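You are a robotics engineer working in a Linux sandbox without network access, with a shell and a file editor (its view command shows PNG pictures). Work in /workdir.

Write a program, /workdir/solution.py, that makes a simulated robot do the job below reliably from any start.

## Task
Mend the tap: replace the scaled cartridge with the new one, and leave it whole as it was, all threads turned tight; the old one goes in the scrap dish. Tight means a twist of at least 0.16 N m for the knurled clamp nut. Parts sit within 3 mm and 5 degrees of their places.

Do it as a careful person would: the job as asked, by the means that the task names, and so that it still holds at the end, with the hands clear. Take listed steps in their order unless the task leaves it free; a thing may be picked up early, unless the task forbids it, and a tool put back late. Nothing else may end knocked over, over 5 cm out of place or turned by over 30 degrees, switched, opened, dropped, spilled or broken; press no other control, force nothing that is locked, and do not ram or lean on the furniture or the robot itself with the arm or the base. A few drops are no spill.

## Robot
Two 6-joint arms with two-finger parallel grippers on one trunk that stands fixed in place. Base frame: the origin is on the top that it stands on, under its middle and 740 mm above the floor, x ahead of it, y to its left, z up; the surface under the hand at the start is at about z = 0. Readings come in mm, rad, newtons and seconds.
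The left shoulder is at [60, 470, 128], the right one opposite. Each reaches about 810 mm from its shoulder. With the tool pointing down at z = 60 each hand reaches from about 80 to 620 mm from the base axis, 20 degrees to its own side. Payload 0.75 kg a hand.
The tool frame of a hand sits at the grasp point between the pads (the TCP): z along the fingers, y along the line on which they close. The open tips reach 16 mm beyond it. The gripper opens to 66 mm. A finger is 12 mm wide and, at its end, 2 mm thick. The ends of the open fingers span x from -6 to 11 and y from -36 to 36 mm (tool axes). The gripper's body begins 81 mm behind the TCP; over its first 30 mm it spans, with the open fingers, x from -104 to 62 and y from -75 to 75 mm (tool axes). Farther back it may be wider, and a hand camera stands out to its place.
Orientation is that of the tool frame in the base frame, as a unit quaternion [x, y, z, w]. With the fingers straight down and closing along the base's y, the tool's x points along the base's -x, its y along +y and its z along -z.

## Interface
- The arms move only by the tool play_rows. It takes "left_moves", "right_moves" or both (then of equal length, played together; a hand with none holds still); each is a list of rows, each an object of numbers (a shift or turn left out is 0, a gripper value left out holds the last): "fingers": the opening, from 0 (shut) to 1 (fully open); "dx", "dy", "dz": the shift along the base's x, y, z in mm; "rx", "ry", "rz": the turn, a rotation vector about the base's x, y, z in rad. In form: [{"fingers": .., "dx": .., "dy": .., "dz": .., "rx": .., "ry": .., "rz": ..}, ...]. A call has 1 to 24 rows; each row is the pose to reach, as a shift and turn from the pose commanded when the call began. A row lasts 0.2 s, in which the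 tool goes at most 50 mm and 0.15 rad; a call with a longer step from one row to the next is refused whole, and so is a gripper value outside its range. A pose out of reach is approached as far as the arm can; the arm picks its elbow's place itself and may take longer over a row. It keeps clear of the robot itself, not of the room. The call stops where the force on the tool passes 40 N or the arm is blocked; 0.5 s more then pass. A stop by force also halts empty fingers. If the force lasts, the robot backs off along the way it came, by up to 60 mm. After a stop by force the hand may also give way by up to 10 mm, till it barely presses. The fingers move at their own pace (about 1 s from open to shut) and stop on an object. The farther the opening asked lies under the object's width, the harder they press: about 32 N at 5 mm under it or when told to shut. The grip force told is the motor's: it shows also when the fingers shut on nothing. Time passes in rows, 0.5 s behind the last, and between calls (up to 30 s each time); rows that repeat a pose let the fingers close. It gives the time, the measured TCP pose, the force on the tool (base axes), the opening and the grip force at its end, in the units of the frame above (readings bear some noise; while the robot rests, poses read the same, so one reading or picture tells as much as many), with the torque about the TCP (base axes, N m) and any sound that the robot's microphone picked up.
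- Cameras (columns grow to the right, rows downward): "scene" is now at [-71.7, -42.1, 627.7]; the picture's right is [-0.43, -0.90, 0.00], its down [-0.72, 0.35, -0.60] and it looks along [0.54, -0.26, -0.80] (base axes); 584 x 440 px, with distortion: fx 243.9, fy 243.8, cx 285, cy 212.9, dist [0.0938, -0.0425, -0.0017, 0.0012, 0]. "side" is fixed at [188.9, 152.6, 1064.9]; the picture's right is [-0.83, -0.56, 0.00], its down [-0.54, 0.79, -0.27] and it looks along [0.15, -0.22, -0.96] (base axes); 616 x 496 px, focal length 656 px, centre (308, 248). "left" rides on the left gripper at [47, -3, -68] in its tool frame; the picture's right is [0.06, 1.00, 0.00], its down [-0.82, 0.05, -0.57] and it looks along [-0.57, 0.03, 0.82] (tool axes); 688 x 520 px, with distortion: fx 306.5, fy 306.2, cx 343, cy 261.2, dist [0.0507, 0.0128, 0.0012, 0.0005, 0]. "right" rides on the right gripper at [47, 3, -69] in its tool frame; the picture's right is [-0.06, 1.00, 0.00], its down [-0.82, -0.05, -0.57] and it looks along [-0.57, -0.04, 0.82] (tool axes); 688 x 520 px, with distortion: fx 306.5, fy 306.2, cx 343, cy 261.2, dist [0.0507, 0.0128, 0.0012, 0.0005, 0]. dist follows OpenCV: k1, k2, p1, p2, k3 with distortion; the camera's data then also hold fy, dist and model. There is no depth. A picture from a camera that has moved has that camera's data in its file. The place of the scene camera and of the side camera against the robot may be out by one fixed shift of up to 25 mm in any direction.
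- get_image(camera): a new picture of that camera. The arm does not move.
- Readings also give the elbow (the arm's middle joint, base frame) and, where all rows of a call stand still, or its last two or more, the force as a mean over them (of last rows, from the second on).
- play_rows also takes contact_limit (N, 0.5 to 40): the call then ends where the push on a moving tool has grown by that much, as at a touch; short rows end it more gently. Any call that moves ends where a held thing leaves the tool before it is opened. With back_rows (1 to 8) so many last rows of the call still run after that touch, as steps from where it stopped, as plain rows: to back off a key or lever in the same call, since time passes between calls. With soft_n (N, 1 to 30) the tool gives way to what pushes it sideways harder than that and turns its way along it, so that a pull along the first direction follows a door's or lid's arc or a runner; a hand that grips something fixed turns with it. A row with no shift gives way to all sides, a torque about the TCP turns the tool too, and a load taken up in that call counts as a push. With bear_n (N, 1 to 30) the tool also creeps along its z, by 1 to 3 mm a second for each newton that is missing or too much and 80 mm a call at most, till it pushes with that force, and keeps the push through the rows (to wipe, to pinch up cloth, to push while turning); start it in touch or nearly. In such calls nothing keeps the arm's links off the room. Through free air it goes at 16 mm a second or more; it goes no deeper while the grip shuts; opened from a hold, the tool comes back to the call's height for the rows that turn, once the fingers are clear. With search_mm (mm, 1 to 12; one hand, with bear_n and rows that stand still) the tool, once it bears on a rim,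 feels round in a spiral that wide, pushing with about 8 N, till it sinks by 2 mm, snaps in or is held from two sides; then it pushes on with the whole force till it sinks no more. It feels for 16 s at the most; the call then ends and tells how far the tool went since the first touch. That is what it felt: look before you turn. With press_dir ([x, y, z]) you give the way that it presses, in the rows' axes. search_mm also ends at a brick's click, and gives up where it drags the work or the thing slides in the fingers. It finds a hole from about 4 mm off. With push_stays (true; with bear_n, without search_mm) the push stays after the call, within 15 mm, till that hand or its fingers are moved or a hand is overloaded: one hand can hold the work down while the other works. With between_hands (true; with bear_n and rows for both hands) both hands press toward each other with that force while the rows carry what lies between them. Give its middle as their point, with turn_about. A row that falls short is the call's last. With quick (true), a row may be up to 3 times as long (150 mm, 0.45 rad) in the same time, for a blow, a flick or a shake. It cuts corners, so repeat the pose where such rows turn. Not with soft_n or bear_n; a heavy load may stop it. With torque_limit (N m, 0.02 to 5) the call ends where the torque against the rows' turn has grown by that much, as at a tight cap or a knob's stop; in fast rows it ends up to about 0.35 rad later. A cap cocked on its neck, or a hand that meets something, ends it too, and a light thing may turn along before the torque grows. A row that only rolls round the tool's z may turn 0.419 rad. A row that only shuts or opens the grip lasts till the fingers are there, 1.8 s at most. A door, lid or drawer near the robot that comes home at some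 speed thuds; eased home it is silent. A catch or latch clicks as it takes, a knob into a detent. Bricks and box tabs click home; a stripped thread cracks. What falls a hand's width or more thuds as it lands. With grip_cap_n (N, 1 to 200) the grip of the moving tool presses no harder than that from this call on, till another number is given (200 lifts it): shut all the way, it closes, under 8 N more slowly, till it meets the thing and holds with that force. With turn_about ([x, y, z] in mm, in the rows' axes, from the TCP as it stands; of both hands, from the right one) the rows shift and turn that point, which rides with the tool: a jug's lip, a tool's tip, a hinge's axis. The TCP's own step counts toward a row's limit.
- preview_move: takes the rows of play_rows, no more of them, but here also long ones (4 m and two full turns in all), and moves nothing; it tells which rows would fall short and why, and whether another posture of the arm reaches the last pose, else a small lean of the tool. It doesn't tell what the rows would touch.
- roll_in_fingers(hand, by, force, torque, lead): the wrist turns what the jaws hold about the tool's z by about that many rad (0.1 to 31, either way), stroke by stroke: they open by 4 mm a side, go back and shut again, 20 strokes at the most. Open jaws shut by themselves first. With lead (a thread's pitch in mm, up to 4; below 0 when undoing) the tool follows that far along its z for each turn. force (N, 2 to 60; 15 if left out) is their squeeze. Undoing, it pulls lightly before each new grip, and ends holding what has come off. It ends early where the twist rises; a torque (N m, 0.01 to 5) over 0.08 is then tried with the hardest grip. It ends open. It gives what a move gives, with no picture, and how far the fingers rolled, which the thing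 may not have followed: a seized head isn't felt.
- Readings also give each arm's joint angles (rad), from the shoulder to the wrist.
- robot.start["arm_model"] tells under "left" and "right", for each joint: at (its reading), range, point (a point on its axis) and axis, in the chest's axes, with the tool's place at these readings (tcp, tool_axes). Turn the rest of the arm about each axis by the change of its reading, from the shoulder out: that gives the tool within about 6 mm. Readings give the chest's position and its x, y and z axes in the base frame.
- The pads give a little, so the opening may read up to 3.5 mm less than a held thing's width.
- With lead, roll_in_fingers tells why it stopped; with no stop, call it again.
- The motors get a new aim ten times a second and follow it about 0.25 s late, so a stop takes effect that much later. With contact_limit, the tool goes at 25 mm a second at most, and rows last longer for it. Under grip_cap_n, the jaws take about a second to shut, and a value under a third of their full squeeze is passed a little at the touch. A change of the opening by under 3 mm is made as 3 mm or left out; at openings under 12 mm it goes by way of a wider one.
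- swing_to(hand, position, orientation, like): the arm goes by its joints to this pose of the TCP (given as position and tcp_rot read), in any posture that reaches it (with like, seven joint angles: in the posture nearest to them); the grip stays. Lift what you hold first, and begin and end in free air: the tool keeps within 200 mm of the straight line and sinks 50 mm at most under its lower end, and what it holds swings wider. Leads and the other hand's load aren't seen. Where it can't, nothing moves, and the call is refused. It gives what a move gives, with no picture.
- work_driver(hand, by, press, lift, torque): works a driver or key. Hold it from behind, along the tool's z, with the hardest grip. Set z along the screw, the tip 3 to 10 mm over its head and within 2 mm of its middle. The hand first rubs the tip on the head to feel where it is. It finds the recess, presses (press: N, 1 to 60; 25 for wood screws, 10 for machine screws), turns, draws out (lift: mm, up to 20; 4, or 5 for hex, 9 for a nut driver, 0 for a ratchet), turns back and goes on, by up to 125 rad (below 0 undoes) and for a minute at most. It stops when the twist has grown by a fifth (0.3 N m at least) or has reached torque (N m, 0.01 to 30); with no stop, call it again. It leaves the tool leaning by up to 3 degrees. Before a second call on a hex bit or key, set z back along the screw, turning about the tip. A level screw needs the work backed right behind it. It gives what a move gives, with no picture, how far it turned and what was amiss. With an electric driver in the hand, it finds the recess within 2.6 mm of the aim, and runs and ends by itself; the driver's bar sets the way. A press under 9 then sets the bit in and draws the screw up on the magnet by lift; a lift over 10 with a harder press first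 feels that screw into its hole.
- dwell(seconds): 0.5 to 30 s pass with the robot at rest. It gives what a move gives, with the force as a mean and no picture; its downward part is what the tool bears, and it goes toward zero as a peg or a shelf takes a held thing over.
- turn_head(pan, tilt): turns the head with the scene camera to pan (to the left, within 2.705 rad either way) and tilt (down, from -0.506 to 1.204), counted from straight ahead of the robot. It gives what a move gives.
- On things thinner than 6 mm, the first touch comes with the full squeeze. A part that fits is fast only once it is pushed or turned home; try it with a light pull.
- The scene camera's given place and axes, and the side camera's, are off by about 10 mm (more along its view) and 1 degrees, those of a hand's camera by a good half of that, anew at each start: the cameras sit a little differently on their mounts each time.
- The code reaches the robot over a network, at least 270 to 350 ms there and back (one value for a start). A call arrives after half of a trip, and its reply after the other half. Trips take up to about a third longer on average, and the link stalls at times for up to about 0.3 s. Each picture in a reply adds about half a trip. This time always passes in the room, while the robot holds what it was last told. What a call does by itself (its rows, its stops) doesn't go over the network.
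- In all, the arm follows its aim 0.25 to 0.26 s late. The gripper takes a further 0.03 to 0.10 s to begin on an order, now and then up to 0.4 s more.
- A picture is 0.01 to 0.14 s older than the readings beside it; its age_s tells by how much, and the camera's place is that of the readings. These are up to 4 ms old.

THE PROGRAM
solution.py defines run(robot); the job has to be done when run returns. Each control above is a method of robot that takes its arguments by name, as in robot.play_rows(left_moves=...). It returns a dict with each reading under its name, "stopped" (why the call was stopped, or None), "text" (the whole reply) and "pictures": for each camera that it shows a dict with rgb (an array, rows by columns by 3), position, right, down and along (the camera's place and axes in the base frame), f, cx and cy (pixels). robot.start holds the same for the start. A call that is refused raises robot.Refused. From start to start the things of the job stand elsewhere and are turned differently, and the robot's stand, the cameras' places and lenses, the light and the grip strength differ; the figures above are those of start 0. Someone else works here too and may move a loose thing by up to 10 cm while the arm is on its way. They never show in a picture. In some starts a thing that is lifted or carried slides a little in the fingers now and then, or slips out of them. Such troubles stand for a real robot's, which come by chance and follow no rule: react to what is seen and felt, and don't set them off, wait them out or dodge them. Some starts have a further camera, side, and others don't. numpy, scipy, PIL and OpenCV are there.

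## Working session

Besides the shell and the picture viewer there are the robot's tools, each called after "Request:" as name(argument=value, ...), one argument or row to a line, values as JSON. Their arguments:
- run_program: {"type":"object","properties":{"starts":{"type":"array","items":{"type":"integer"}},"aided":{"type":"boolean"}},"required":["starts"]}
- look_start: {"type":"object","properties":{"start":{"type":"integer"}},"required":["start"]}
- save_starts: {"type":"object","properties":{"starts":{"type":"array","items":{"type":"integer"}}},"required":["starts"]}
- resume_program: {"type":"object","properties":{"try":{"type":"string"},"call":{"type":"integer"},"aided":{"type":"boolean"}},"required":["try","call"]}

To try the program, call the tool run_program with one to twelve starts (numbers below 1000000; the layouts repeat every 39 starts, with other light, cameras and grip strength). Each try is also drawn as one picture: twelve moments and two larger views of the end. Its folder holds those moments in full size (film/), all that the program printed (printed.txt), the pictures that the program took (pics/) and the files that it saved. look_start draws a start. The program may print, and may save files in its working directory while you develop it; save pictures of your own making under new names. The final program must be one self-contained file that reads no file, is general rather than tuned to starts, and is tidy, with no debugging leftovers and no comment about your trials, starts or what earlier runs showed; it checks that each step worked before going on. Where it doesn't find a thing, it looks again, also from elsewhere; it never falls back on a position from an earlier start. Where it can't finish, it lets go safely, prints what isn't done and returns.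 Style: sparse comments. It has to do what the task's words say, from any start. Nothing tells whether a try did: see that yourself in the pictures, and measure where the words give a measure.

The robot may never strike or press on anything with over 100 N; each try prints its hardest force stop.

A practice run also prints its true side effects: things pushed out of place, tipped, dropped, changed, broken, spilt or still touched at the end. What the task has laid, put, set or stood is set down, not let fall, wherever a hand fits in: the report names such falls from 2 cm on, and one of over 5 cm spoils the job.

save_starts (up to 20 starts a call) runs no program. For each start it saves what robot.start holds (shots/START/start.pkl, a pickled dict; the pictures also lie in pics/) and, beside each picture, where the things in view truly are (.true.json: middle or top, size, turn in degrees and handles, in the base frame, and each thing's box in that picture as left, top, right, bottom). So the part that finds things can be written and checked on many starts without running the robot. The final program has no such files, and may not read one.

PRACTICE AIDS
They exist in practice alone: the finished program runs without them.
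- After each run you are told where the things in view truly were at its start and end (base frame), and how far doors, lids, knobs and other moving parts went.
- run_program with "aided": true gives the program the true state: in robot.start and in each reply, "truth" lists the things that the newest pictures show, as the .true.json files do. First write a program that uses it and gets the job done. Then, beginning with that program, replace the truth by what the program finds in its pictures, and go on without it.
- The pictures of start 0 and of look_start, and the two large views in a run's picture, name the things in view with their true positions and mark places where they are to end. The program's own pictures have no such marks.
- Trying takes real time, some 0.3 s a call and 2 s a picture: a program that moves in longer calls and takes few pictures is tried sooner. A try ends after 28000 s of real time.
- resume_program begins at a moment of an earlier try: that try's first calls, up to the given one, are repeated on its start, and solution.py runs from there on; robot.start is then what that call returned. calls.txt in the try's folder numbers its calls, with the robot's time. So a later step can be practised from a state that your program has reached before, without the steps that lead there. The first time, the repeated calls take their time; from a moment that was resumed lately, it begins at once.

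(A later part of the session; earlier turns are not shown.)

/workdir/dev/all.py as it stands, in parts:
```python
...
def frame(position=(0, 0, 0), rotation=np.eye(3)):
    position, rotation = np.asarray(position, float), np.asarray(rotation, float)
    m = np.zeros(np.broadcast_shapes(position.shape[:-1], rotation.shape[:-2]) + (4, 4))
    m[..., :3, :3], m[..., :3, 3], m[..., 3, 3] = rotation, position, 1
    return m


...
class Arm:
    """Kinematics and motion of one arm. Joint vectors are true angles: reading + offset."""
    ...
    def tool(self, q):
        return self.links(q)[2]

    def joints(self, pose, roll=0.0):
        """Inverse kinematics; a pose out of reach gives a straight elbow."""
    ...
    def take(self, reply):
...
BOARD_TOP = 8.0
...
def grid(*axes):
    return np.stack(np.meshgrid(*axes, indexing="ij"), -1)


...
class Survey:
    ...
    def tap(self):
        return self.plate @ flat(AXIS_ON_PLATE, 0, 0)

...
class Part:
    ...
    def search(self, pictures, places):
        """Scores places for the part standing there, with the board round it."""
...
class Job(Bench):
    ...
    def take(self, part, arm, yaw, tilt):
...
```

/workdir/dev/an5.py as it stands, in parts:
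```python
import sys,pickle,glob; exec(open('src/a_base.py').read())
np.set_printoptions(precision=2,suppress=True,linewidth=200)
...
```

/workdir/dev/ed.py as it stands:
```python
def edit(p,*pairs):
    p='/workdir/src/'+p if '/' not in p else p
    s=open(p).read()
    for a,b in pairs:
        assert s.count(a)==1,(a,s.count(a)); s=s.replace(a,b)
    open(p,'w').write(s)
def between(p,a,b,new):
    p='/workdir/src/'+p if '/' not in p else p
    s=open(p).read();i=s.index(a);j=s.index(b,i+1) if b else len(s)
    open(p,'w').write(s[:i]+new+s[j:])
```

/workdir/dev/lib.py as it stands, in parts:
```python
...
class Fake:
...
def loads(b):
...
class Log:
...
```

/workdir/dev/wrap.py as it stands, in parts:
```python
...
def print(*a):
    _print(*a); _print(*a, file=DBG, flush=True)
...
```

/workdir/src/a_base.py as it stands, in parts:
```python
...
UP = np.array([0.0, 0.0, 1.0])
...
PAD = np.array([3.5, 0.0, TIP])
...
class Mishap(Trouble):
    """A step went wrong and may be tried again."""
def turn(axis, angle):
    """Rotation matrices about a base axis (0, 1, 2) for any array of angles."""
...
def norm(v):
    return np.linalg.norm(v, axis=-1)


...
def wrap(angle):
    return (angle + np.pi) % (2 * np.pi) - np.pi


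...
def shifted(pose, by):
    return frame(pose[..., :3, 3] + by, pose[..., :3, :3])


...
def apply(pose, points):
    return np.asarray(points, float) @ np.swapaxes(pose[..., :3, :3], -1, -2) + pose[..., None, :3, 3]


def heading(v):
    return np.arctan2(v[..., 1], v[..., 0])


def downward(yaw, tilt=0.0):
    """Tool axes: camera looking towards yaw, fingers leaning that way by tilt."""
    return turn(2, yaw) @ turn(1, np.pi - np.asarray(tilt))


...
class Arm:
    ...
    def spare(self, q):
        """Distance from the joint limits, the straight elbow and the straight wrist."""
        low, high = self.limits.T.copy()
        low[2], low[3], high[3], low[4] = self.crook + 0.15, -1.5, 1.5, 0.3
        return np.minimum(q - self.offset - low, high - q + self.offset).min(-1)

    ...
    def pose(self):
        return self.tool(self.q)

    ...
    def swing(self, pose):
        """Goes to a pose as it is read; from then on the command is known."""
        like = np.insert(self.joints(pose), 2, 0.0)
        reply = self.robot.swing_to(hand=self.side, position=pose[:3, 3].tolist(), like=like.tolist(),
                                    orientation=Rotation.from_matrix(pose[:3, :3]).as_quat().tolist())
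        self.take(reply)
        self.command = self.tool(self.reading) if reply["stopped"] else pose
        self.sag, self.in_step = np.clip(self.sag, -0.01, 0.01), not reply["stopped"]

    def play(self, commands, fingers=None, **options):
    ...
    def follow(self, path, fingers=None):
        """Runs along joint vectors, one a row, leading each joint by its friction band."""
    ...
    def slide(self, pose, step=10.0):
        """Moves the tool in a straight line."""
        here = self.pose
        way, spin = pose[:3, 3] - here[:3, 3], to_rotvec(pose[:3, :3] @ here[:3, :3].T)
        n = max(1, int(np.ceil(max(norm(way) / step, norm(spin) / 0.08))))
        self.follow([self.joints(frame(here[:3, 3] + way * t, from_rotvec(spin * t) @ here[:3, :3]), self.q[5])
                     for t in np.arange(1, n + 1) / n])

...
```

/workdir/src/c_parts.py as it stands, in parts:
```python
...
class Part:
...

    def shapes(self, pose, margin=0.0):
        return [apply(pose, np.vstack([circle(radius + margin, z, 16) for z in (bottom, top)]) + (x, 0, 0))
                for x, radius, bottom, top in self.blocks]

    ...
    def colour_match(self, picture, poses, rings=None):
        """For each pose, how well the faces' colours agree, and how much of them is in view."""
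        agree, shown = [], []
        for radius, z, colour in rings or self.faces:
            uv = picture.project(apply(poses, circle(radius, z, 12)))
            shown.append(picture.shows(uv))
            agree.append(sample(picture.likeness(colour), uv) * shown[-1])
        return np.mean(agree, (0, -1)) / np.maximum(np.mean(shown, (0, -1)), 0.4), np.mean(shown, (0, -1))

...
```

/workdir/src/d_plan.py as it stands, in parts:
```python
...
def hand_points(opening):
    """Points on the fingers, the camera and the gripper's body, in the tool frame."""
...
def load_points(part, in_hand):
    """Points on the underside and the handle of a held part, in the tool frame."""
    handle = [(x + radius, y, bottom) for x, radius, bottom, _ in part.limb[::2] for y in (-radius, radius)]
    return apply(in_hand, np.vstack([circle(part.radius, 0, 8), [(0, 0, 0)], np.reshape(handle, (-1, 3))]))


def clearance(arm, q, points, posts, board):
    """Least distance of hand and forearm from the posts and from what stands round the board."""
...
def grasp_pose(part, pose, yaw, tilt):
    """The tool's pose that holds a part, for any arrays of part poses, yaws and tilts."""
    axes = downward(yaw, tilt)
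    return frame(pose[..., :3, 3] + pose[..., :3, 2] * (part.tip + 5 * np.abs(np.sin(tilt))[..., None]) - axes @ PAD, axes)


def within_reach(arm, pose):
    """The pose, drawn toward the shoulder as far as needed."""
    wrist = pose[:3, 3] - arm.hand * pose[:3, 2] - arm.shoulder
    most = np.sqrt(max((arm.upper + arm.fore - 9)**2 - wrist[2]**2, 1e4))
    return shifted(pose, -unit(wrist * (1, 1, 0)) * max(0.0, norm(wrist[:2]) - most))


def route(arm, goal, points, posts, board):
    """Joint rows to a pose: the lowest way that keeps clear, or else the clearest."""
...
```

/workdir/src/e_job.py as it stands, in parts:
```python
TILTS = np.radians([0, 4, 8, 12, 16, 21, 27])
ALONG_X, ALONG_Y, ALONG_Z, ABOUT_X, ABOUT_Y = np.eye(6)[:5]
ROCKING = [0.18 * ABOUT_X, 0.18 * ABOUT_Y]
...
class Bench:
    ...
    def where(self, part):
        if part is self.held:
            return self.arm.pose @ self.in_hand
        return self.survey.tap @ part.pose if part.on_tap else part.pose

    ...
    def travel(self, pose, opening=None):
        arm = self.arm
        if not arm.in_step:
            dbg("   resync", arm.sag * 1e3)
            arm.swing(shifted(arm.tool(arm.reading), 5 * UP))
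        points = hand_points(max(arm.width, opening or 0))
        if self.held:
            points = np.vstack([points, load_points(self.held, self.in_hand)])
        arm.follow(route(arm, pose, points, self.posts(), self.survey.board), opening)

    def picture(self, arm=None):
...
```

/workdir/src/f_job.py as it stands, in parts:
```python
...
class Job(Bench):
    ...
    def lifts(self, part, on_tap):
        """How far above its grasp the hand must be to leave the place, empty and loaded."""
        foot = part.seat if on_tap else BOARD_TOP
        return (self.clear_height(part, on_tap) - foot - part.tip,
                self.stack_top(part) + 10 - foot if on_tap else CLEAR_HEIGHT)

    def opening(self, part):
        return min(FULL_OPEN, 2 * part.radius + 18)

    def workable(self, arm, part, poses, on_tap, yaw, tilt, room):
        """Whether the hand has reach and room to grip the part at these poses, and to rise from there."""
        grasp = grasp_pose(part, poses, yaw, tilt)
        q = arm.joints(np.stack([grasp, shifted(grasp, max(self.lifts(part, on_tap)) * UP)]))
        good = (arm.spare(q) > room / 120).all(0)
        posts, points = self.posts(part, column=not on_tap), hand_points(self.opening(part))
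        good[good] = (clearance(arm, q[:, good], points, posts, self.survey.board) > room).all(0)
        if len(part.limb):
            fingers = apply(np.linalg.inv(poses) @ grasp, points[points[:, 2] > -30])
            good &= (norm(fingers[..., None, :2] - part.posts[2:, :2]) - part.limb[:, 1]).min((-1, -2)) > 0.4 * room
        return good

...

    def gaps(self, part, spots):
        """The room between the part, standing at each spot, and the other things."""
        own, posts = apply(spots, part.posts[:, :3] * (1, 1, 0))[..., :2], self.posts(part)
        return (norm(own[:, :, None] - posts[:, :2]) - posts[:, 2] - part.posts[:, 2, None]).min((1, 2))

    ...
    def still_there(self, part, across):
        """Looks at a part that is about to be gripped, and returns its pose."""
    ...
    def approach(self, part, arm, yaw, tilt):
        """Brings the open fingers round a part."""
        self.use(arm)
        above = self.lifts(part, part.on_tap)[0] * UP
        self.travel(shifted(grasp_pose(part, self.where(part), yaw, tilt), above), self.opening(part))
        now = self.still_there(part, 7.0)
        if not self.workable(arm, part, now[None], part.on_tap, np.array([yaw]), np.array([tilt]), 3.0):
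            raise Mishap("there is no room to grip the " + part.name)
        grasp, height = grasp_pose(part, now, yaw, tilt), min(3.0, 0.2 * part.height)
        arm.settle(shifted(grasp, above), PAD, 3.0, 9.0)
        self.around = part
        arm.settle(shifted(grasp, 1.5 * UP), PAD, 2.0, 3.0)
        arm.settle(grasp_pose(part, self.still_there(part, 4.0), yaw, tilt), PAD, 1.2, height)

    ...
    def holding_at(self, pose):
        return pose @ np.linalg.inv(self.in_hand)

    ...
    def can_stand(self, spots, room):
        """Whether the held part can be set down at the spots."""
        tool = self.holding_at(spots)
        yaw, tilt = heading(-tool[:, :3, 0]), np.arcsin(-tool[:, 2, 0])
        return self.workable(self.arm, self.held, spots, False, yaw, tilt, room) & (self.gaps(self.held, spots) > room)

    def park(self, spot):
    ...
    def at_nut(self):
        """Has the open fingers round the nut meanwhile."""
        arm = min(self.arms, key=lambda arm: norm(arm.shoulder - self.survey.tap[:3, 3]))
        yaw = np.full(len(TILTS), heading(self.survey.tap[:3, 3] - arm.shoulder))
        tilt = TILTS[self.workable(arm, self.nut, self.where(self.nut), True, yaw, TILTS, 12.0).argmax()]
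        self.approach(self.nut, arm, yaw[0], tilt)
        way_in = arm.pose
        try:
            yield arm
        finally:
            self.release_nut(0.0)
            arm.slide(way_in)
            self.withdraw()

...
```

```bash
cd /workdir; f=runs/027_start111/printed.txt; wc $f; grep -n -E "==|Trying|in hand|STOP|plan|grip|resync" $f | head -120 | cut -c1-190
```

```text
  813 12897 70739 runs/027_start111/printed.txt
1:   0 p0   == 0 find the things t 0 real 0
39:  38 p17  == 1 take off the lever t 88 real 124
40:  38 p17   plan lever park right [-34.6   0. ] [225.47 -96.42   8.  ]
49:  43 p19     grip 46.6 33.3
59:  50 p20     in hand [ 4.38 -0.12 21.73] [-0.13  0.05] width 46.6
64:  52 p21     in hand [ 4.38 -0.04 21.31] [-0.13  0.05] width 46.6
73:  60 p22  == 2 take off the shroud t 133 real 197
74:  60 p22   plan shroud park right [-79.61   0.  ] [ 421.8  -274.78    8.  ]
86:  68 p24     grip 50.4 32.9
95:  74 p25     in hand [ 4.02 -0.34 47.03] [0.09 0.27] width 50.4
100:  76 p26     in hand [ 4.02 -0.38 46.97] [0.09 0.27] width 50.4
109:  84 p27  == 3 take off the limiter ring t 175 real 264
110:  84 p27   plan limiter ring park right [70.5  4. ] [223.8  83.8   8. ]
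121:  92 p29     grip 28.6 22.1
129:  97 p30     in hand [ 3.16 -0.09 20.43] [-4.27  0.15] width 28.6
134:  99 p31     in hand [ 3.16 -0.09 20.43] [-4.27  0.15] width 28.6
143: 107 p32  == 4 take off the clamp nut t 218 real 328
161: 119 p35     grip 44.5 32.8 [-0.15 -0.1   0.05]
171: 130 p36     grip 45.0 32.7 [ 0.18 -0.18  0.03]
178: 138 p37     grip 45.0 32.6 [-0.03 -0.12 -0.03]
184: 145 p38     grip 43.8 33.1 [-0.02 -0.05 -0.01]
186: 153 p38   plan clamp nut park right [40.46  0.  ] [ 375.64 -169.78    8.  ]
196: 159 p40     grip 44.2 32.6
200: 163 p40     STOP stopped in row 5 (right hand): the held thing left the tool; the commanded pose is now the measured one 8.6 [357.5  -40.17 183.04]
201:Trying again: the right arm stopped: stopped in row 5 (right hand): the held thing left the tool; the commanded pose is now the measured one
202: 167 p40  == 4 take off the clamp nut t 330 real 508
211: 168 p41     resync [ -0.86 -23.29  -5.79  -1.32  -1.18  -3.47]
228: 180 p44     grip 44.3 32.7 [ 0.31 -0.1  -0.02]
233: 186 p45     grip 45.0 32.5 [-0.21  0.2   0.01]
239: 193 p46     grip 44.5 32.7 [-0.2   0.17 -0.02]
249: 204 p47     grip 44.3 33.3 [0.06 0.14 0.  ]
251: 212 p47   plan clamp nut park right [40.45  0.  ] [ 375.7  -169.68    8.  ]
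262: 219 p49     grip 44.6 32.8
269: 223 p50     in hand [ 2.8  -0.18 31.27] [0.07 0.04] width 44.6
274: 225 p51     in hand [ 2.75 -0.15 31.35] [0.07 0.04] width 44.6
284: 234 p52  == 5 take off the thrust collar t 451 real 708
285: 234 p52   plan thrust collar park left [-60.11  16.  ] [358.39 160.25   8.  ]
297: 244 p54     grip 27.8 22.3
305: 249 p55     in hand [ 4.2   0.25 21.56] [-15.76  -0.06] width 27.8
310: 251 p56     in hand [ 4.13  0.12 21.85] [-15.76  -0.06] width 27.8
320: 260 p57  == 6 put the old cartridge in the scrap dish t 500 real 779
321: 260 p57   plan old cartridge scrap right [55.4  0. ] [ 270. -227.   12.]
331: 267 p59     grip 28.3 32.7
346: 279 p60     in hand [ 3.41  0.02 40.6 ] [ 0.46 -0.23] width 28.3
351: 281 p61     in hand [ 3.47 -0.05 40.41] [ 0.46 -0.23] width 28.3
362: 290 p62  == 7 fit the new cartridge t 554 real 876
363: 290 p62   plan new cartridge fit_on right [38.84  0.  ] [356.3  -42.31  98.  ]
373: 296 p64     grip 28.3 32.9
378: 298 p65     in hand [ 3.76 -0.23 41.75] [ 0.04 -0.03] width 28.3
383: 300 p66     in hand [ 3.96 -0.35 41.66] [ 0.04 -0.03] width 28.3
409: 323 p67  == 8 fit the thrust collar t 607 real 963
410: 323 p67   plan thrust collar fit_on left [-60.92  16.  ] [355.64 -45.17 134.  ]
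422: 332 p69     grip 27.5 22.5
427: 334 p70     in hand [ 4.51  0.12 20.73] [-15.62  -0.29] width 27.5
432: 336 p71     in hand [ 6.37  0.29 24.33] [-15.62  -0.29] width 27.2
443: 341 p72     in hand [ 6.2   0.42 24.62] [-15.62  -0.29] width 27.2
461: 357 p73  == 9 fit the clamp nut t 668 real 1070
462: 357 p73   plan clamp nut fit_on right [28.56  0.  ] [356.25 -43.36 104.  ]
463: 357 p73     resync [  0.73 -40.63  24.41  -1.59 -22.54  -2.21]
473: 366 p75     grip 44.2 32.9
478: 368 p76     in hand [ 2.92 -0.   53.6 ] [ 1.4  -0.02] width 44.5
483: 370 p77     in hand [ 3.23  0.   53.3 ] [ 1.4  -0.02] width 44.5
487:Trying again: the right arm was held back
488: 374 p77     resync [ -0.53  43.4  -50.    -1.    50.    -6.62]
489: 376 p77     STOP stopped in row 9 (right hand): the arm was blocked; the commanded pose is now the measured one 45.3 [362.61 -70.13 192.2 ]
490:Trying again: the right arm stopped: stopped in row 9 (right hand): the arm was blocked; the commanded pose is now the measured one
491: 377 p77     resync [ -0.53  10.   -10.    -1.    10.    -6.62]
492: 379 p77     STOP stopped in row 6 (right hand): the force on the tool passed its limit at 40 N (the readings are from after the stop); the commanded pose is now the measured one 45.1 [3
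493:Trying again: the right arm stopped: stopped in row 6 (right hand): the force on the tool passed its limit at 40 N (the readings are from after the stop); the commanded pose is now the m
494: 380 p77     resync [ -0.53  10.   -10.    -1.    10.    -6.62]
495: 382 p77     STOP stopped in row 7 (right hand): the force on the tool passed its limit at 40 N (the readings are from after the stop); the commanded pose is now the measured one 44.6 [3
496:Trying again: the right arm stopped: stopped in row 7 (right hand): the force on the tool passed its limit at 40 N (the readings are from after the stop); the commanded pose is now the m
497: 383 p77     resync [ -0.53  10.   -10.    -1.    10.    -6.62]
498: 385 p77     STOP stopped in row 7 (right hand): the arm was blocked; the commanded pose is now the measured one 44.0 [355.54 -66.52 169.74]
499:Trying again: the right arm stopped: stopped in row 7 (right hand): the arm was blocked; the commanded pose is now the measured one
500: 386 p77     resync [ -0.53  10.   -10.    -1.    10.    -6.62]
510:Trying again: the clamp nut isn't where it should be
511: 397 p78  == 9 fit the clamp nut t 743 real 1239
583: 407 p83   plan clamp nut fit_on right [52.69  0.  ] [356.43 -43.06 104.  ]
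586:Trying again: the clamp nut isn't where it should be
587: 409 p84  == 9 fit the clamp nut t 774 real 1276
659: 419 p89   plan clamp nut fit_on right [52.64  0.  ] [356.33 -42.99 104.  ]
662:Trying again: the clamp nut isn't where it should be
663: 421 p90  == 9 fit the clamp nut t 805 real 1312
731: 431 p95   plan clamp nut fit_on right [52.69  0.  ] [356.43 -42.81 104.  ]
734:Trying again: the clamp nut isn't where it should be
735: 433 p96  == 9 fit the clamp nut t 835 real 1351
807: 443 p101  plan clamp nut fit_on right [52.61  0.  ] [356.11 -42.59 104.  ]
810:Trying again: the clamp nut isn't where it should be
```

```bash
cd /workdir; sed -n '186,212p;461,512p' runs/027_start111/printed.txt | cut -c1-200; cat dev/lib.py; cat dev/t12.py
```

```text
 153 p38   plan clamp nut park right [40.46  0.  ] [ 375.64 -169.78    8.  ]
 155 p39     look 63 63 [354.87 -42.33] 114.99 [ 0.1   0.2   0.06  0.35 -0.09  0.3 ]
 155 p39     measure clamp nut outline 0.63 colour 1.0 [-0.39 -0.39  0.  ] tilt [0. 0.] spin 0.0 at [354.79 -42.65 108.6 ]
 155 p39        settle 0 [-0.33 -1.73  0.3 ] [ 0.27 -0.19 -0.06]
 155 p39        settle 0 [ -0.33  -1.73 -60.2 ] [ 0.27 -0.19 -0.06]
 156 p39        settle 1 [ 0.63 -0.49 -1.67] [ 0.05 -0.04  0.33]
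 157 p40     look 50 50 [354.77 -42.38] 115.03 [ 0.09 -0.09  0.05 -0.06  0.21 -0.1 ]
 157 p40     measure clamp nut outline 0.6 colour 1.0 [0.12 0.   0.  ] tilt [0. 0.] spin 0.0 at [354.81 -42.69 108.6 ]
 157 p40        settle 0 [ 0.6  -0.42 -3.34] [ 0.06 -0.02  0.31]
 158 p40        settle 1 [ 0.22 -1.21 -1.8 ] [-0.17  0.13  0.3 ]
 159 p40     grip 44.2 32.6
 160 p40        drive lag 2.9 res -4.38 went 1.1 miss [0.28 0.35] z 143.07 F [ -7.4 -11.4  -0.4] 44.2 poppop
 161 p40        drive lag 5.75 res 1.28 went 5.15 miss [0.32 0.11] z 148.22 F [ -7.6 -10.1  -5.9] 44.2 poppop
 162 p40        drive lag 4.3 res 1.71 went 4.95 miss [-0.23 -0.24] z 153.17 F [ -7.9 -12.2  -6.8] 44.2 poppop
 163 p40     STOP stopped in row 5 (right hand): the held thing left the tool; the commanded pose is now the measured one 8.6 [357.5  -40.17 183.04]
Trying again: the right arm stopped: stopped in row 5 (right hand): the held thing left the tool; the commanded pose is now the measured one
 167 p40  == 4 take off the clamp nut t 330 real 508
 168 p41     look 57 64 [354.77 -42.5 ] 114.96 [ 0.11 -0.15 -0.04 -0.01  0.1  -0.08]
 168 p41    find clamp nut 0.46 [413.32 -20.66]
 168 p41     measure clamp nut outline 0.38 colour 0.62 [-6.02  3.34  0.  ] tilt [0. 0.] spin 0.0 at [407.3  -17.31   8.  ]
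 168 p41    find clamp nut 0.4 [403.16   7.67]
 168 p41     measure clamp nut outline 0.41 colour 0.42 [-2.39 -7.47  0.  ] tilt [0. 0.] spin 0.0 at [400.77   0.2    8.  ]
 168 p41    find clamp nut 0.34 [430.7  -34.89]
 168 p41     measure clamp nut outline 0.16 colour 0.25 [-10.02   0.7    0.  ] tilt [0. 0.] spin 0.0 at [420.69 -34.19   8.  ]
 168 p41     measure clamp nut outline 0.63 colour 1.0 [-0.21 -0.11 -2.03] tilt [0. 0.] spin 0.0 at [354.55 -42.62 108.97]
 168 p41     resync [ -0.86 -23.29  -5.79  -1.32  -1.18  -3.47]
 171 p42     look 63 63 [355.17 -42.59] 114.98 [-0.4   0.48  0.17  0.   -0.18  0.53]
 357 p73  == 9 fit the clamp nut t 668 real 1070
 357 p73   plan clamp nut fit_on right [28.56  0.  ] [356.25 -43.36 104.  ]
 357 p73     resync [  0.73 -40.63  24.41  -1.59 -22.54  -2.21]
 362 p74     look 30 34 [355.49 -42.78] 115.18 [ 0.39  0.02 -0.67  0.37 -0.78 -0.05]
 362 p74     measure clamp nut outline 0.64 colour 1.0 [-0.01  0.17  0.  ] tilt [0. 0.] spin 0.0 at [ 375.8  -169.52    8.  ]
 362 p74        settle 0 [-0.23  1.98  4.39] [ 0.21 -0.46  0.4 ]
 362 p74        settle 0 [ -0.23   1.98 -63.11] [ 0.21 -0.46  0.4 ]
 363 p74        settle 1 [-1.43 -1.05 -4.81] [ 0.05  0.26 -0.25]
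 364 p74        settle 2 [ 0.24 -0.44 -1.35] [-0.01  0.02 -0.25]
 365 p75     look 16 20 [355.28 -42.88] 115.01 [ 0.01 -0.19 -0.16 -0.13 -0.03 -0.06]
 365 p75     measure clamp nut outline 0.62 colour 1.0 [ 0.44 -0.04  0.  ] tilt [0. 0.] spin 0.0 at [ 376.24 -169.56    8.  ]
 365 p75        settle 0 [ 0.73 -0.08 -2.81] [ 0.05 -0.   -0.24]
 366 p75     grip 44.2 32.9
 368 p76     look 28 28 [355.52 -42.57] 115.34 [ 0.35 -0.16 -0.61  0.22 -0.61 -0.07]
 368 p76     measure clamp nut outline 0.32 colour 0.38 [-1.98 -0.88 -2.83] tilt [0.19 0.47] spin 0.0 at [ 374.28 -170.72   83.09]
 368 p76     measure clamp nut outline 0.4 colour 0.56 [ 2.96  2.44 -2.02] tilt [-9.55 -4.9 ] spin 0.0 at [ 379.22 -167.4    83.9 ]
 368 p76     measure clamp nut outline 0.62 colour 1.0 [ -0.91  -0.63 -19.73] tilt [-0.74 -0.05] spin 0.0 at [ 375.35 -170.47   66.19]
 368 p76     in hand [ 2.92 -0.   53.6 ] [ 1.4  -0.02] width 44.5
 370 p77     look 63 63 [356.25 -45.54] 115.43 [ 0.73 -0.17 -0.28  0.88 -0.39  0.41]
 370 p77     measure clamp nut outline 0.57 colour 1.0 [-0.27 -0.14  0.31] tilt [-0.18 -0.48] spin 0.0 at [352.33 -44.13 180.59]
 370 p77     measure clamp nut outline 0.59 colour 1.0 [-0.47 -0.24 -0.15] tilt [0.75 0.03] spin 0.0 at [351.86 -44.36 180.44]
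 370 p77     measure clamp nut outline 0.59 colour 1.0 [-0.49 -0.26 -0.13] tilt [0.75 0.03] spin 0.0 at [351.84 -44.39 180.46]
 370 p77     in hand [ 3.23  0.   53.3 ] [ 1.4  -0.02] width 44.5
 370 p77        settle 0 [ 3.92 -1.41  1.41] [-0.48  0.18  0.19]
 371 p77        settle 1 [ 2.55  0.66 13.46] [ 0.9  -0.77  0.29]
 372 p77        settle 2 [6.69 8.8  3.79] [ 1.66 -1.19  0.  ]
Trying again: the right arm was held back
 374 p77     resync [ -0.53  43.4  -50.    -1.    50.    -6.62]
 376 p77     STOP stopped in row 9 (right hand): the arm was blocked; the commanded pose is now the measured one 45.3 [362.61 -70.13 192.2 ]
Trying again: the right arm stopped: stopped in row 9 (right hand): the arm was blocked; the commanded pose is now the measured one
 377 p77     resync [ -0.53  10.   -10.    -1.    10.    -6.62]
 379 p77     STOP stopped in row 6 (right hand): the force on the tool passed its limit at 40 N (the readings are from after the stop); the commanded pose is now the measured one 45.1 [359.24 -67.77 1
Trying again: the right arm stopped: stopped in row 6 (right hand): the force on the tool passed its limit at 40 N (the readings are from after the stop); the commanded pose is now the measured one
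 380 p77     resync [ -0.53  10.   -10.    -1.    10.    -6.62]
 382 p77     STOP stopped in row 7 (right hand): the force on the tool passed its limit at 40 N (the readings are from after the stop); the commanded pose is now the measured one 44.6 [357.27 -65.77 1
Trying again: the right arm stopped: stopped in row 7 (right hand): the force on the tool passed its limit at 40 N (the readings are from after the stop); the commanded pose is now the measured one
 383 p77     resync [ -0.53  10.   -10.    -1.    10.    -6.62]
 385 p77     STOP stopped in row 7 (right hand): the arm was blocked; the commanded pose is now the measured one 44.0 [355.54 -66.52 169.74]
Trying again: the right arm stopped: stopped in row 7 (right hand): the arm was blocked; the commanded pose is now the measured one
 386 p77     resync [ -0.53  10.   -10.    -1.    10.    -6.62]
 388 p77        settle 0 [  2.26   2.03 -69.82] [ 0.61 -0.88 -0.29]
 389 p77        settle 1 [0.   2.22 1.67] [ 0.89 -0.74 -0.13]
 390 p77        drive lag 0.11 res 0.99 went 2.89 miss [-0.68 -0.32] z 60.04 F [1.6 1.1 3.2] 40.6 
 391 p77        drive lag 0.0 res 2.04 went 3.49 miss [-0.14 -0.32] z 56.55 F [1.4 0.9 4.2] 40.6 
 392 p77        drive lag 0.39 res 1.55 went 2.61 miss [-0.36 -0.03] z 53.94 F [1.1 1.1 3.7] 40.6 
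 393 p77        drive lag 0.0 res 0.18 went 3.88 miss [0.29 0.53] z 50.06 F [2.  2.1 2.5] 40.6 
 393 p77     down at [ 450.4  -172.53   -3.04]
 397 p78     look 26 26 [355.57 -43.61] 115.29 [ 0.31  0.42 -0.49  0.17 -0.91 -0.21]
 397 p78     measure clamp nut outline 0.37 colour 0.98 [4.28 6.3  0.  ] tilt [0. 0.] spin 0.0 at [ 454.68 -166.24    8.  ]
Trying again: the clamp nut isn't where it should be
 397 p78  == 9 fit the clamp nut t 743 real 1239
 398 p79     look 26 26 [355.41 -43.16] 115.28 [ 0.71  0.2  -0.62  0.44 -0.89 -0.21]
import sys,glob,pickle,json,time
_src=''.join(open(f).read() for f in sorted(glob.glob('/workdir/src/*.py')))
exec(compile(_src,'/workdir/dev/all.py','exec')); open('/workdir/dev/all.py','w').write(_src)
np.set_printoptions(precision=2,suppress=True,linewidth=200)
class Fake:
    def __init__(s,start): s.start=start
def draw(pic,uvs,name=None,scale=1):
    im=np.clip(pic.rgb,0,255).astype(np.uint8)[...,::-1].copy()
    im[pic.free<.5,0]=110
    im=cv2.resize(im,None,fx=scale,fy=scale,interpolation=cv2.INTER_CUBIC)
    for uv,c in uvs:
        for u in np.clip(uv.reshape(-1,2),-9,5000): cv2.circle(im,tuple((((u+.5)*scale-.5)*8).astype(int).tolist()),6,c,-1,cv2.LINE_AA,3)
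    if name: cv2.imwrite(name,im)
    return im
def tile(ims,cols,name='/workdir/dev/m.png',scale=1):
    H=max(i.shape[0] for i in ims);W=max(i.shape[1] for i in ims)
    ims=[cv2.copyMakeBorder(i,0,H-i.shape[0],0,W-i.shape[1],0) for i in ims]
    while len(ims)%cols: ims.append(ims[0]*0)
    cv2.imwrite(name,cv2.resize(np.vstack([np.hstack(ims[i:i+cols]) for i in range(0,len(ims),cols)]),None,fx=scale,fy=scale,interpolation=cv2.INTER_AREA))
def shots_truth(n):
    T={}
    for f in glob.glob(f'/workdir/shots/{n}/pics/*.true.json'):
        d=json.load(open(f)); d=d if isinstance(d,list) else d.get('things',d.get('truth'))
        for t in d:
            if 'centre' in t: T[t['name']]=t
    return T
def tru(*a): pass
def dbg(*a):
    if VERBOSE: print(*[np.round(x,2) if isinstance(x,(float,np.floating)) else x for x in a])
VERBOSE=False
def truejob(n):
    st=pickle.load(open(f'/workdir/shots/{n}/start.pkl','rb'));T=shots_truth(n)
    j=Job(Fake(st));S=j.survey
    yaw=np.radians(T['chrome shroud']['yaw']+180);S.x[S.PLATE]=*(np.array(T['chrome shroud']['centre'][:2])+20*np.array([np.cos(yaw),np.sin(yaw)])),yaw
    b=T.get('green work board',dict(centre=[335,-40],yaw=-92));S.x[S.BOARD]=*b['centre'][:2],np.radians(b['yaw']+90)
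    j.dish.pose=flat(*T['scrap dish']['centre'][:2],yaw,8);j.new.pose=flat(*T['new cartridge']['centre'][:2],yaw,8);j.facing_known=True
    return j
import io
def loads(b):
    class U(pickle.Unpickler):
        def persistent_load(s,x): return None if x in('NONE','REC') else globals().get(x)
    j=U(io.BytesIO(b)).load()
    job=j[0] if isinstance(j,tuple) else j
    for a in job.arms: a.heard=getattr(a,'heard','')
    fresh={p.name:p for p in make_parts()}
    for p in job.parts:
        for k,v in fresh[p.name].__dict__.items():
            if k not in('on_tap','pose'): setattr(p,k,v)
    return j
class Log:
    def __init__(s,run):
        s.start,s.L=pickle.loads(b''.join(open(f,'rb').read() for f in sorted(glob.glob(glob.glob(f'/workdir/runs/{run}*')[0]+'/log.pkl*'))))
        s.idx=[None]+[i for i,l in enumerate(s.L) if l[0]=='get_image']; s.n=len(s.idx)-1
    def get(s,k,job=None):
        name,a,r=s.L[s.idx[k]];j=loads(r['state']);cam=a['camera'];sh=dict(r['pictures'][cam]);sh['rgb']=cv2.imdecode(sh['rgb'],1)
        arm={a.side:a for a in j.arms}.get(cam);p=Picture(sh,arm);p.truth={t['name']:t for t in r.get('truth',[]) if 'centre' in t}
        j.survey.place(p)
        return j,p
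def overlay(j,p,scale=1,parts=True):
    S=j.survey;cams=S.place(p);U=[]
    m,_=S.marks(p,('board','plate'),3,j.standing)
    for t in('board','plate'):
        U.append((p.project(S.outline(p,t,cams[t])[0],cams[t]),(0,0,255)));U.append((m[t][1],(0,255,255)))
    if parts:
        for part,pose in j.standing():
            if not part.edges: continue
            pts=part.outline(pose,p.camera[:3,3])[0];pts=pts[in_sight(pts,p,j.standing(part))]
            if len(pts): U.append((p.project(pts),(255,0,255)))
    return draw(p,U,scale=scale)
def plot(series,W=480,H=380,title='',lines=False):
    im=np.full((H,W,3),255,np.uint8);A=np.vstack([np.c_[x,y] for x,y in series]);lo,hi=A.min(0),A.max(0);hi=hi+1e-9
    px=lambda p:tuple((np.array([35,H-20])+(p-lo)/(hi-lo)*(W-45,-(H-35))).astype(int).tolist())
    for d in(0,1):
        st=10**np.floor(np.log10((hi-lo)[d]/2.5));st*=5 if (hi-lo)[d]/st>12 else 1
        for v in np.arange(np.ceil(lo[d]/st)*st,hi[d],st):
            a,b=lo.copy(),hi.copy();a[d]=b[d]=v;cv2.line(im,px(a),px(b),(215,215,215) if abs(v)>1e-9 else (90,90,90));p=px(a)
            cv2.putText(im,'%g'%round(v,6),(p[0]-8,H-5) if d==0 else (0,p[1]),0,.38,(0,0,0))
    for (x,y),c in zip(series,[(0,0,255),(255,0,0),(0,160,0),(200,0,200),(0,160,200),(0,0,0)]*5):
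        P=[px(p) for p in np.c_[x,y]]
        for p in P: cv2.circle(im,p,1,c,-1)
        if lines: cv2.polylines(im,[np.array(P)],False,c,1,cv2.LINE_AA)
    cv2.putText(im,title,(40,12),0,.45,(0,0,0));return im
from lib import *
import lib
# kinematic dry run of the whole job
def dry(n,noise=0.0):
    j=truejob(n);notes=[];st=dict(top=0,room=99,rows=0);rng=np.random.default_rng(n)
    j.robot.Refused=KeyError
    for a in j.arms:
        a.offset=rng.normal(0,.03,6)*(1,.3,.3,1.5,1,1.5);a.reading=a.joints(j.home(a));a.command=a.tool(a.reading)
    def follow(a,path,fingers=None):
        path=np.array(path);lo,hi=a.limits.T;r=path-a.offset
        if (r<lo+.01).any() or (r>hi-.01).any(): notes.append('LIMIT '+st['step'])
        st['top']=max(st['top'],a.tool(path)[:,2,3].max()*(st['step']!='take the hands away'));st['rows']+=len(path)
        a.reading=path[-1]-a.offset+rng.normal(0,noise,6);a.command=a.tool(a.reading)
        if fingers is not None:a.width=fingers
    Arm.follow=follow
    Arm.settle=lambda a,pose,*k:a.slide(pose)
    Arm.relax=lambda a:None;Arm.swing=lambda a,p:None;Arm.play=lambda a,*k,**kw:None
    def roll(a,angle): a.reading=a.reading+np.eye(6)[5]*angle*a.sense
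    Arm.roll=roll
    def grip(a,opening,force=0): a.width=opening or 2*j.around.radius-1
    Arm.grip=grip
    def drive(a,way,longest=4,aim=None):
        a.slide(shifted(a.pose,way*3*UP));yield 20,1
    Arm.drive=drive
    j.look=j.look_in_hand=lambda:None;j.expect=lambda *a:None;j.find_dish=lambda p:True;j.find_stem=lambda p:None
    j.pull_off=lambda p:j.arm.slide(shifted(j.arm.pose,18*UP))
    def push_on(part,aim): j.arm.slide(j.holding_at(j.on_axis(part,j.rest(part))));return True
    j.push_on=push_on
    j.check_seat=lambda part:setattr(part,'pose',flat(0,0,0,j.rest(part)))
    def twist(*a): j.nut.pose[2,3]=104;return [1,1]
    j.twist=twist
    route0=lib.route
    def route1(arm,goal,points,posts,board):
        rows=route0(arm,goal,points,posts,board)
        dense=np.concatenate([np.linspace(a,b,4)[1:] for a,b in zip([arm.q]+rows,rows)])
        c=clearance(arm,dense,points,posts,board).min()
        if c<st['room']: st['room']=c;st['where']=st['step']
        return rows
    lib.route=route1
    lib.print=lambda *a:notes.append(' '.join(map(str,a)))
    try:
        for name,step in j.steps()[1:]:
            st['step']=name;j.persist(step)
    except Trouble as e: notes.append('FAIL '+name+str(e))
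    lib.route=route0
    sys.stdout.write(f"{n} top {st['top']:.0f} room {st['room']:.1f} ({st['where']}) rows {st['rows']} {notes}\n");sys.stdout.flush()
if __name__=='__main__':
    for n in map(int,sys.argv[1:]) if sys.argv[1:] else range(39): dry(n,0.002)
```

```bash
cd /workdir/dev; cat t15.py; cat > t16.py <<'E'
from lib import *
import re
# slides between two looks in hand, per run
for f in sorted(glob.glob('/workdir/runs/0[12]*/printed.txt')):
    out=[];cur=[]
    for l in open(f):
        m=re.search(r'plan (.*) (park|fit_on|scrap) ',l)
        if m: cur=[];out.append((m.group(1).split()[-1][:4],cur))
        m=re.search(r'in hand \[(.*?)\]',l)
        if m and out: cur.append(float(m.group(1).split()[2]))
    if len(out)>5: print(f.split('/')[3],' '.join(f"{n}:{c[0]:.0f}{max(c)-c[0]:+.0f}" for n,c in out if c))
E
python3 t16.py
cat > t17.py <<'E'
from lib import *
for run in sys.argv[1:]:
    G=Log(run);A={s:Arm(Fake(G.start),s) for s in('left','right')}
    for i,(name,k,r) in enumerate(G.L):
        if name=='swing_to':
            a=A[k['hand']];a.take(r);pose=frame(k['position'],Rotation.from_quat(k['orientation']).as_matrix())
            nxt=[loads(l[2]['state']) for l in G.L[i:i+12] if l[0]=='get_image' and l[1]['camera']==a.side][:1]
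            print(run,i+1,a.side,(a.joints(pose)-a.reading)*1e3,(a.tool(a.reading)-pose)[:3,3],[[x.sag*1e3 for x in j.arms if x.side==a.side] for j in nxt])
E
python3 t17.py 027_start111 027_start47 027_start62 | cut -c1-200
```

```text
from lib import *
G=Log(sys.argv[1]);n0=int(sys.argv[2]);side=sys.argv[3]
for c in range(int(sys.argv[4]),int(sys.argv[5])+1):
    name,k,r=G.L[c-n0-1]
    if name=='get_image': continue
    rows=k.get(side+'_moves')
    print(c,name[:4],len(rows or []),np.array([rows[-1][a]*s for a,s in zip(('dx','dy','dz','rx','ry','rz'),(1,1,1,1e3,1e3,1e3))]).round(1) if rows else '',r[side+'_joint angles'],r[side+'_wrist_force'],r[side+'_moment'])
    if len(sys.argv)>6: print('   ',r['text'][:int(sys.argv[6])].replace('\n',' | '))
020_start2 leve:22+0 shro:47+0 ring:21+0 nut:34+0 coll:22+0 cart:41+0 cart:43+0 cart:44+0 cart:37+1 coll:21+0 nut:33+0 ring:21+0 shro:48+0 leve:22+0
020_start6 leve:21+0 shro:47+0 ring:20+0 nut:32+0 coll:23+0 cart:42+0 cart:40+0 cart:39+0 coll:20+1 nut:32+0 ring:20+1 shro:46+0 leve:19+0
022_start2 cart:43+0 cart:42+0 cart:44+0 coll:22+1 nut:34+0 ring:19+0 shro:46+0 leve:22+0
023_start39 leve:21+0 shro:48+0 ring:20+0 nut:33+0 coll:22+0 cart:41+0 cart:39+0
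023_start42 leve:20+0 shro:48+0 ring:21+0 nut:31+0 coll:21+0 cart:42+0 cart:43+0 cart:42+0 coll:22+0 nut:32+0 ring:20+0 shro:45+0 leve:22+0 leve:21+0 leve:22+0 leve:22+0 leve:22+0 leve:22+0 leve:22+0 leve:19+0 leve:22+0 leve:21+0
023_start67 leve:20+0 shro:47+0 ring:23+0 nut:35+0 coll:21+1 cart:38+0 cart:40+0 cart:43+0 cart:42+0 coll:22+0 nut:33+0 ring:22+0 shro:49+0 leve:22+0
025_start44 leve:25+0 shro:47+0 ring:21+0 nut:33+0 coll:21+0 cart:40+0 cart:43+0 coll:21+0 nut:33+0 ring:20+0 shro:47+0 leve:22+0
025_start59 leve:24+0 shro:47+0 ring:22+0 nut:32+0 coll:22+0 cart:43+0 cart:42+0
025_start78 leve:21+0 shro:47+0 ring:18+0 nut:34+0 coll:21+0 cart:41+0 cart:41+0 coll:23+0 nut:32+1 ring:19+0 shro:45+0 leve:22+0
026_start59 coll:23+1 nut:34+0 ring:23+0 shro:49+0 leve:20+0 leve:25+0
027_start103 leve:22+0 shro:47+0 ring:22+0 nut:35+0 coll:21+0 cart:43+0 cart:43+0 coll:20+0 nut:32+1 ring:19+0 shro:45+0 leve:21+0
027_start111 leve:22+0 shro:47+0 ring:20+0 nut:31+0 coll:22+0 cart:41+0 cart:42+0 coll:21+4 nut:54+0
027_start112 leve:19+0 shro:46+0 ring:20+0 nut:33+0 coll:22+0 cart:41+0 cart:41+0 coll:23+0 nut:34+0 ring:19+0 shro:46+0 leve:21+0
027_start47 leve:22+0 shro:45+0 ring:17+0 nut:32+0 coll:20+0 cart:41+0 cart:43+0 cart:41+0 cart:42+0 coll:22+0 nut:33+0 ring:19+0 shro:47+0 leve:19+0
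027_start62 leve:21+0 shro:48+0 ring:18+0 nut:32+0 coll:17+1 cart:42+0 cart:41+0 coll:21+1 nut:35+1 ring:19+1 shro:47+0 leve:21+0
027_start111 1 left [ 2.04 -6.55 -6.81  0.03 -1.24  3.  ] [ 0.34  0.5  -3.5 ] [[array([ -0.26, -10.64, -23.42,  -0.01,   8.28,  -0.87])]]
027_start111 2 right [ -1.98 -15.07  -1.03   2.01  -0.26   3.  ] [ 2.82  0.1  -3.93] []
027_start111 169 right [  0.49  -4.65 -16.81  -0.11   2.93  -1.64] [-0.65 -1.43 -7.32] [[array([  0.93, -15.93, -16.52,  -1.47,   2.49,  -7.19])]]
027_start111 358 left [ -0.32  -5.83 -18.36  -0.12   3.23  -0.31] [-0.57  0.56 -9.44] []
027_start111 375 right [  0.08 -11.49  -6.72  -1.48  -3.53  -2.93] [-0.26  0.02 -7.45] []
027_start111 378 right [ -2.39  -4.8  -10.42  -0.17   5.6   -0.1 ] [-1.14  0.52 -5.48] []
027_start111 381 right [ -0.23  -3.46 -10.57   0.93   8.32   0.3 ] [ 0.03 -0.07 -4.9 ] []
027_start111 384 right [ -1.3   -3.43 -11.58   0.3    4.95   0.4 ] [-1.06 -0.42 -5.18] []
027_start111 387 right [ -3.41  -5.45 -15.64  -0.15   5.32   0.42] [-2.39 -0.32 -7.33] [[array([  0.58, -26.15,  -8.13,  -0.36,  -0.67,   1.11])]]
027_start47 1 left [ -2.44 -13.16   1.53  -0.34   1.22  -2.  ] [ 3.02 -0.66 -2.75] []
027_start47 2 right [ -2.25 -16.94   1.63   3.58  -5.74  -2.  ] [ 2.38 -0.13 -3.61] [[array([  1.1 , -16.46, -10.93,  -0.59,   0.62,   2.55])]]
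027_start62 1 left [-2.91 -6.78 -7.23  2.07 -2.24 -2.  ] [ 0.14 -0.31 -3.67] [[array([ -0.34, -21.8 ,  -7.55,   1.54,  -0.98,  -0.93])]]
027_start62 2 right [ -5.17 -14.81   1.38  -0.13   2.74  -3.  ] [ 3.63  1.28 -3.19] []
```

```bash
cd /workdir; cp -r src src_bak27; cd dev; cat > e1.py <<'E'
from ed import *
edit('a_base.py',
('''        self.sag, self.in_step = np.clip(self.sag, -0.01, 0.01), not reply["stopped"]
''','''        self.sag = np.clip(self.joints(self.command, self.reading[5]) - self.reading, -0.03, 0.03)
        self.in_step = not reply["stopped"]
'''),
('''        here = self.pose
        way, spin''','''        if self.spare(self.joints(pose, self.q[5])) < -0.1:
            raise Mishap("the " + self.side + " hand can't reach there")
        here = self.pose
        way, spin'''),
('''def downward(''','''def upright(pose):
    return pose[2, 2] > 0.7


def lying(pose):
    return abs(pose[2, 2]) <= 0.7


def downward('''))
edit('c_parts.py',
('''    def shapes(self''','''    def laid(self, places, yaws):
        """Poses on its side, with the middle of its thickest piece over the places and its top toward the yaws."""
        axes = turn(2, yaws) @ turn(1, np.pi / 2)
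        return frame(places + self.radius * UP - axes[..., 2] * self.solid[0, 2] / 2, axes)

    def reversed(self, pose):
        return pose @ frame(self.height * UP, turn(0, np.pi))

    def shapes(self'''),
('''        agree, shown = [], []
''','''        agree, shown, poses = [], [], shifted(poses, poses[..., :3, 2] * (-6, -6, 0))
'''))
edit('d_plan.py',
('''    """Points on the underside and the handle of a held part, in the tool frame."""''','''    """Points on a held part, in the tool frame."""'''),
('''[(0, 0, 0)], np.reshape''','''[(0, 0, 0), part.height * UP], np.reshape'''),
('''    """The tool's pose that holds a part, for any arrays of part poses, yaws and tilts."""
    axes = downward(yaw, tilt)
    return frame(pose[..., :3, 3] + pose[..., :3, 2] * (part.tip + 5 * np.abs(np.sin(tilt))[..., None]) - axes @ PAD, axes)
''','''    """The tool's pose that holds a part, for any arrays of yaws and tilts."""
    axes = downward(yaw, tilt)
    tips = pose[:3, 3] + pose[:3, 2] * (part.tip + 5 * np.abs(np.sin(tilt))[..., None]) - 6 * lying(pose) * UP
    return frame(tips - axes @ PAD, axes)
'''))
edit('e_job.py',
('''ALONG_X, ALONG_Y, ALONG_Z, ABOUT_X, ABOUT_Y = np.eye(6)[:5]''','''RIGHTING_TILT = np.radians(-40)
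ALONG_X, ALONG_Y, ALONG_Z, ABOUT_X, ABOUT_Y, ABOUT_Z = np.eye(6)'''),
('''        arm.follow(route(arm, pose, points, self.posts(), self.survey.board), opening)
''','''        higher = shifted(arm.pose, np.outer(np.arange(0, 100, 4), UP))
        room = clearance(arm, arm.joints(higher), points, self.posts(), self.survey.board)
        if room[0] < 2 and room.max() > 8:
            arm.slide(within_reach(arm, higher[(room > 8).argmax()]))
        arm.follow(route(arm, pose, points, self.posts(), self.survey.board), opening)
'''))
between('f_job.py','    def workable(','    def gaps(','''    def workable(self, arm, part, poses, on_tap, grasps, room):
        """Whether the hand has reach and room for these grasps of the part, and to rise from there."""
        posts, points = self.posts(part, column=not on_tap), hand_points(self.opening(part))
        q = arm.joints(np.stack([grasps, shifted(grasps, max(self.lifts(part, on_tap)) * UP)]))
        good = (arm.spare(q) > room / 120).all(0)
        good &= apply(grasps, points[points[:, 2] < -30])[..., 2].min(-1) > BOARD_TOP + room
        good[good] = (clearance(arm, q[:, good], points, posts, self.survey.board) > room).all(0)
        if len(part.limb):
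            fingers = apply(np.linalg.inv(poses) @ grasps, points[points[:, 2] > -30])
            good &= (norm(fingers[..., None, :2] - part.posts[2:, :2]) - part.limb[:, 1]).min((-1, -2)) > 0.4 * room
        return good

    def ways_to_grip(self, part, outward, steep):
        """Yaws and tilts of the hand, and what speaks against each."""
        source = self.where(part)
        yaws, tilts = outward + np.radians(np.arange(-150, 151, 15)), TILTS if steep else TILTS[TILTS < 0.3]
        if lying(source):
            yaws, tilts = heading(source[:3, 2]) + np.array([0, np.pi]), [RIGHTING_TILT, -0.35, 0, 0.3]
        elif not upright(source):
            tilts = [RIGHTING_TILT]
        yaw, tilt = grid(yaws, tilts).reshape(-1, 2).T
        cost = 250 * np.abs(tilt) + 10 * wrap(yaw - outward)**2
        return yaw, tilt, cost + 20 * np.cos(yaw - heading(source[:3, 0])) * (part is self.lever)

    def plan(self, part, targets, costs, onto_tap=False, arms=None, steep=False, room=12.0):
        """The cheapest hand, grasp and target with which a part can be carried, or None."""
        source, best = self.where(part), None
        for arm in arms or self.arms:
            yaw, tilt, cost = self.ways_to_grip(part, heading(source[:3, 3] - arm.shoulder), steep or not (part.on_tap or onto_tap))
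            grasps = grasp_pose(part, source, yaw, tilt)
            ways = np.flatnonzero(self.workable(arm, part, source, part.on_tap, grasps, room))
            total = cost[ways, None] + 15 * (arm is not self.arm) + costs
            total += 0.2 * np.maximum(norm(targets[:, :3, 3] - arm.shoulder) - 480, 0)
            order = np.argsort(total, axis=None)
            for batch in np.array_split(order, len(order) // 400 + 1):
                i, j = np.unravel_index(batch, total.shape)
                good = self.workable(arm, part, targets[j], onto_tap, targets[j] @ np.linalg.inv(source) @ grasps[ways[i]], room)
                if good.any():
                    i, j = i[good][0], j[good][0]
                    if best is None or total[i, j] < best[0]:
                        best = total[i, j], arm, yaw[ways[i]], tilt[ways[i]], targets[j]
                    break
        return best and best[1:]

''')
edit('f_job.py',
('''self.workable(arm, part, now[None], part.on_tap, np.array([yaw]), np.array([tilt]), 3.0):
            raise Mishap("there is no room to grip the " + part.name)
        grasp, height = grasp_pose(part, now, yaw, tilt), min(3.0, 0.2 * part.height)
''','''self.workable(arm, part, now, part.on_tap, grasp[None], 3.0):
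            raise Mishap("there is no room to grip the " + part.name)
'''),
('''        now = self.still_there(part, 7.0)
''','''        now = self.still_there(part, 7.0)
        grasp, height = grasp_pose(part, now, yaw, tilt), min(3.0, 0.2 * part.height)
'''),
('''        tool = self.holding_at(spots)
        yaw, tilt = heading(-tool[:, :3, 0]), np.arcsin(-tool[:, 2, 0])
        return self.workable(self.arm, self.held, spots, False, yaw, tilt, room) & (self.gaps(self.held, spots) > room)
''','''        reached = self.workable(self.arm, self.held, spots, False, self.holding_at(spots), room)
        return reached & (self.gaps(self.held, spots) > room)
'''),
('''        yaw = np.full(len(TILTS), heading(self.survey.tap[:3, 3] - arm.shoulder))
        tilt = TILTS[self.workable(arm, self.nut, self.where(self.nut), True, yaw, TILTS, 12.0).argmax()]
        self.approach(self.nut, arm, yaw[0], tilt)
''','''        yaw, pose = heading(self.survey.tap[:3, 3] - arm.shoulder), self.where(self.nut)
        tilt = TILTS[self.workable(arm, self.nut, pose, True, grasp_pose(self.nut, pose, yaw, TILTS), 12.0).argmax()]
        self.approach(self.nut, arm, yaw, tilt)
'''))
E
python3 e1.py; grep -n "def downward" -A4 ../src/a_base.py; (time python3 t12.py) 2>&1 | cut -c1-150 | awk 'NR<=44'
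```

```text
90:def downward(yaw, tilt=0.0):
91-    """Tool axes: camera looking towards yaw, fingers leaning that way by tilt."""
92-    return turn(2, yaw) @ turn(1, np.pi - np.asarray(tilt))
93-
94-
0 top 353 room 9.1 (take off the lever) rows 798 []
1 top 328 room 8.2 (take off the lever) rows 923 []
2 top 349 room 7.5 (fit the new cartridge) rows 815 []
3 top 356 room 8.4 (put the old cartridge in the scrap dish) rows 885 []
4 top 356 room 7.1 (fit the new cartridge) rows 802 []
5 top 353 room 8.7 (put the old cartridge in the scrap dish) rows 817 []
6 top 325 room 9.3 (put the old cartridge in the scrap dish) rows 771 []
7 top 353 room 9.5 (take off the shroud) rows 851 []
8 top 349 room 9.3 (put the old cartridge in the scrap dish) rows 927 []
9 top 384 room 9.3 (take off the limiter ring) rows 858 []
10 top 346 room 8.4 (fit the new cartridge) rows 920 []
11 top 352 room 9.3 (take off the limiter ring) rows 924 []
12 top 356 room 7.4 (fit the new cartridge) rows 790 []
13 top 353 room 9.2 (take off the lever) rows 809 []
14 top 350 room 9.9 (take the hands away) rows 909 []
15 top 353 room 9.6 (take off the shroud) rows 823 []
16 top 331 room 9.5 (take off the lever) rows 741 []
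17 top 348 room 6.5 (put the old cartridge in the scrap dish) rows 943 []
18 top 383 room 7.0 (take off the thrust collar) rows 941 []
19 top 325 room 7.0 (take off the thrust collar) rows 751 []
20 top 357 room 8.4 (put the old cartridge in the scrap dish) rows 1030 []
21 top 356 room 8.1 (fit the new cartridge) rows 862 []
22 top 350 room 9.8 (take off the shroud) rows 830 []
23 top 324 room 8.2 (take off the lever) rows 748 []
24 top 327 room 9.8 (take off the lever) rows 750 []
25 top 352 room 9.7 (take off the thrust collar) rows 791 []
26 top 329 room 9.5 (fit the new cartridge) rows 907 []
27 top 353 room 8.9 (put the old cartridge in the scrap dish) rows 913 []
28 top 329 room 9.0 (take off the thrust collar) rows 927 []
29 top 353 room 6.4 (put the old cartridge in the scrap dish) rows 960 []
30 top 349 room 8.1 (take off the shroud) rows 841 []
31 top 348 room 7.0 (take off the lever) rows 817 []
32 top 334 room 10.0 (put the old cartridge in the scrap dish) rows 884 []
33 top 352 room 10.0 (fit the new cartridge) rows 871 []
34 top 353 room 7.5 (take off the lever) rows 995 []
35 top 352 room 7.9 (put the old cartridge in the scrap dish) rows 950 []
36 top 355 room 8.0 (fit the new cartridge) rows 872 []
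37 top 329 room 8.2 (put the old cartridge in the scrap dish) rows 911 []
38 top 347 room 9.0 (take off the lever) rows 923 []

real	0m33.290s
user	0m32.552s
sys	0m0.241s
```

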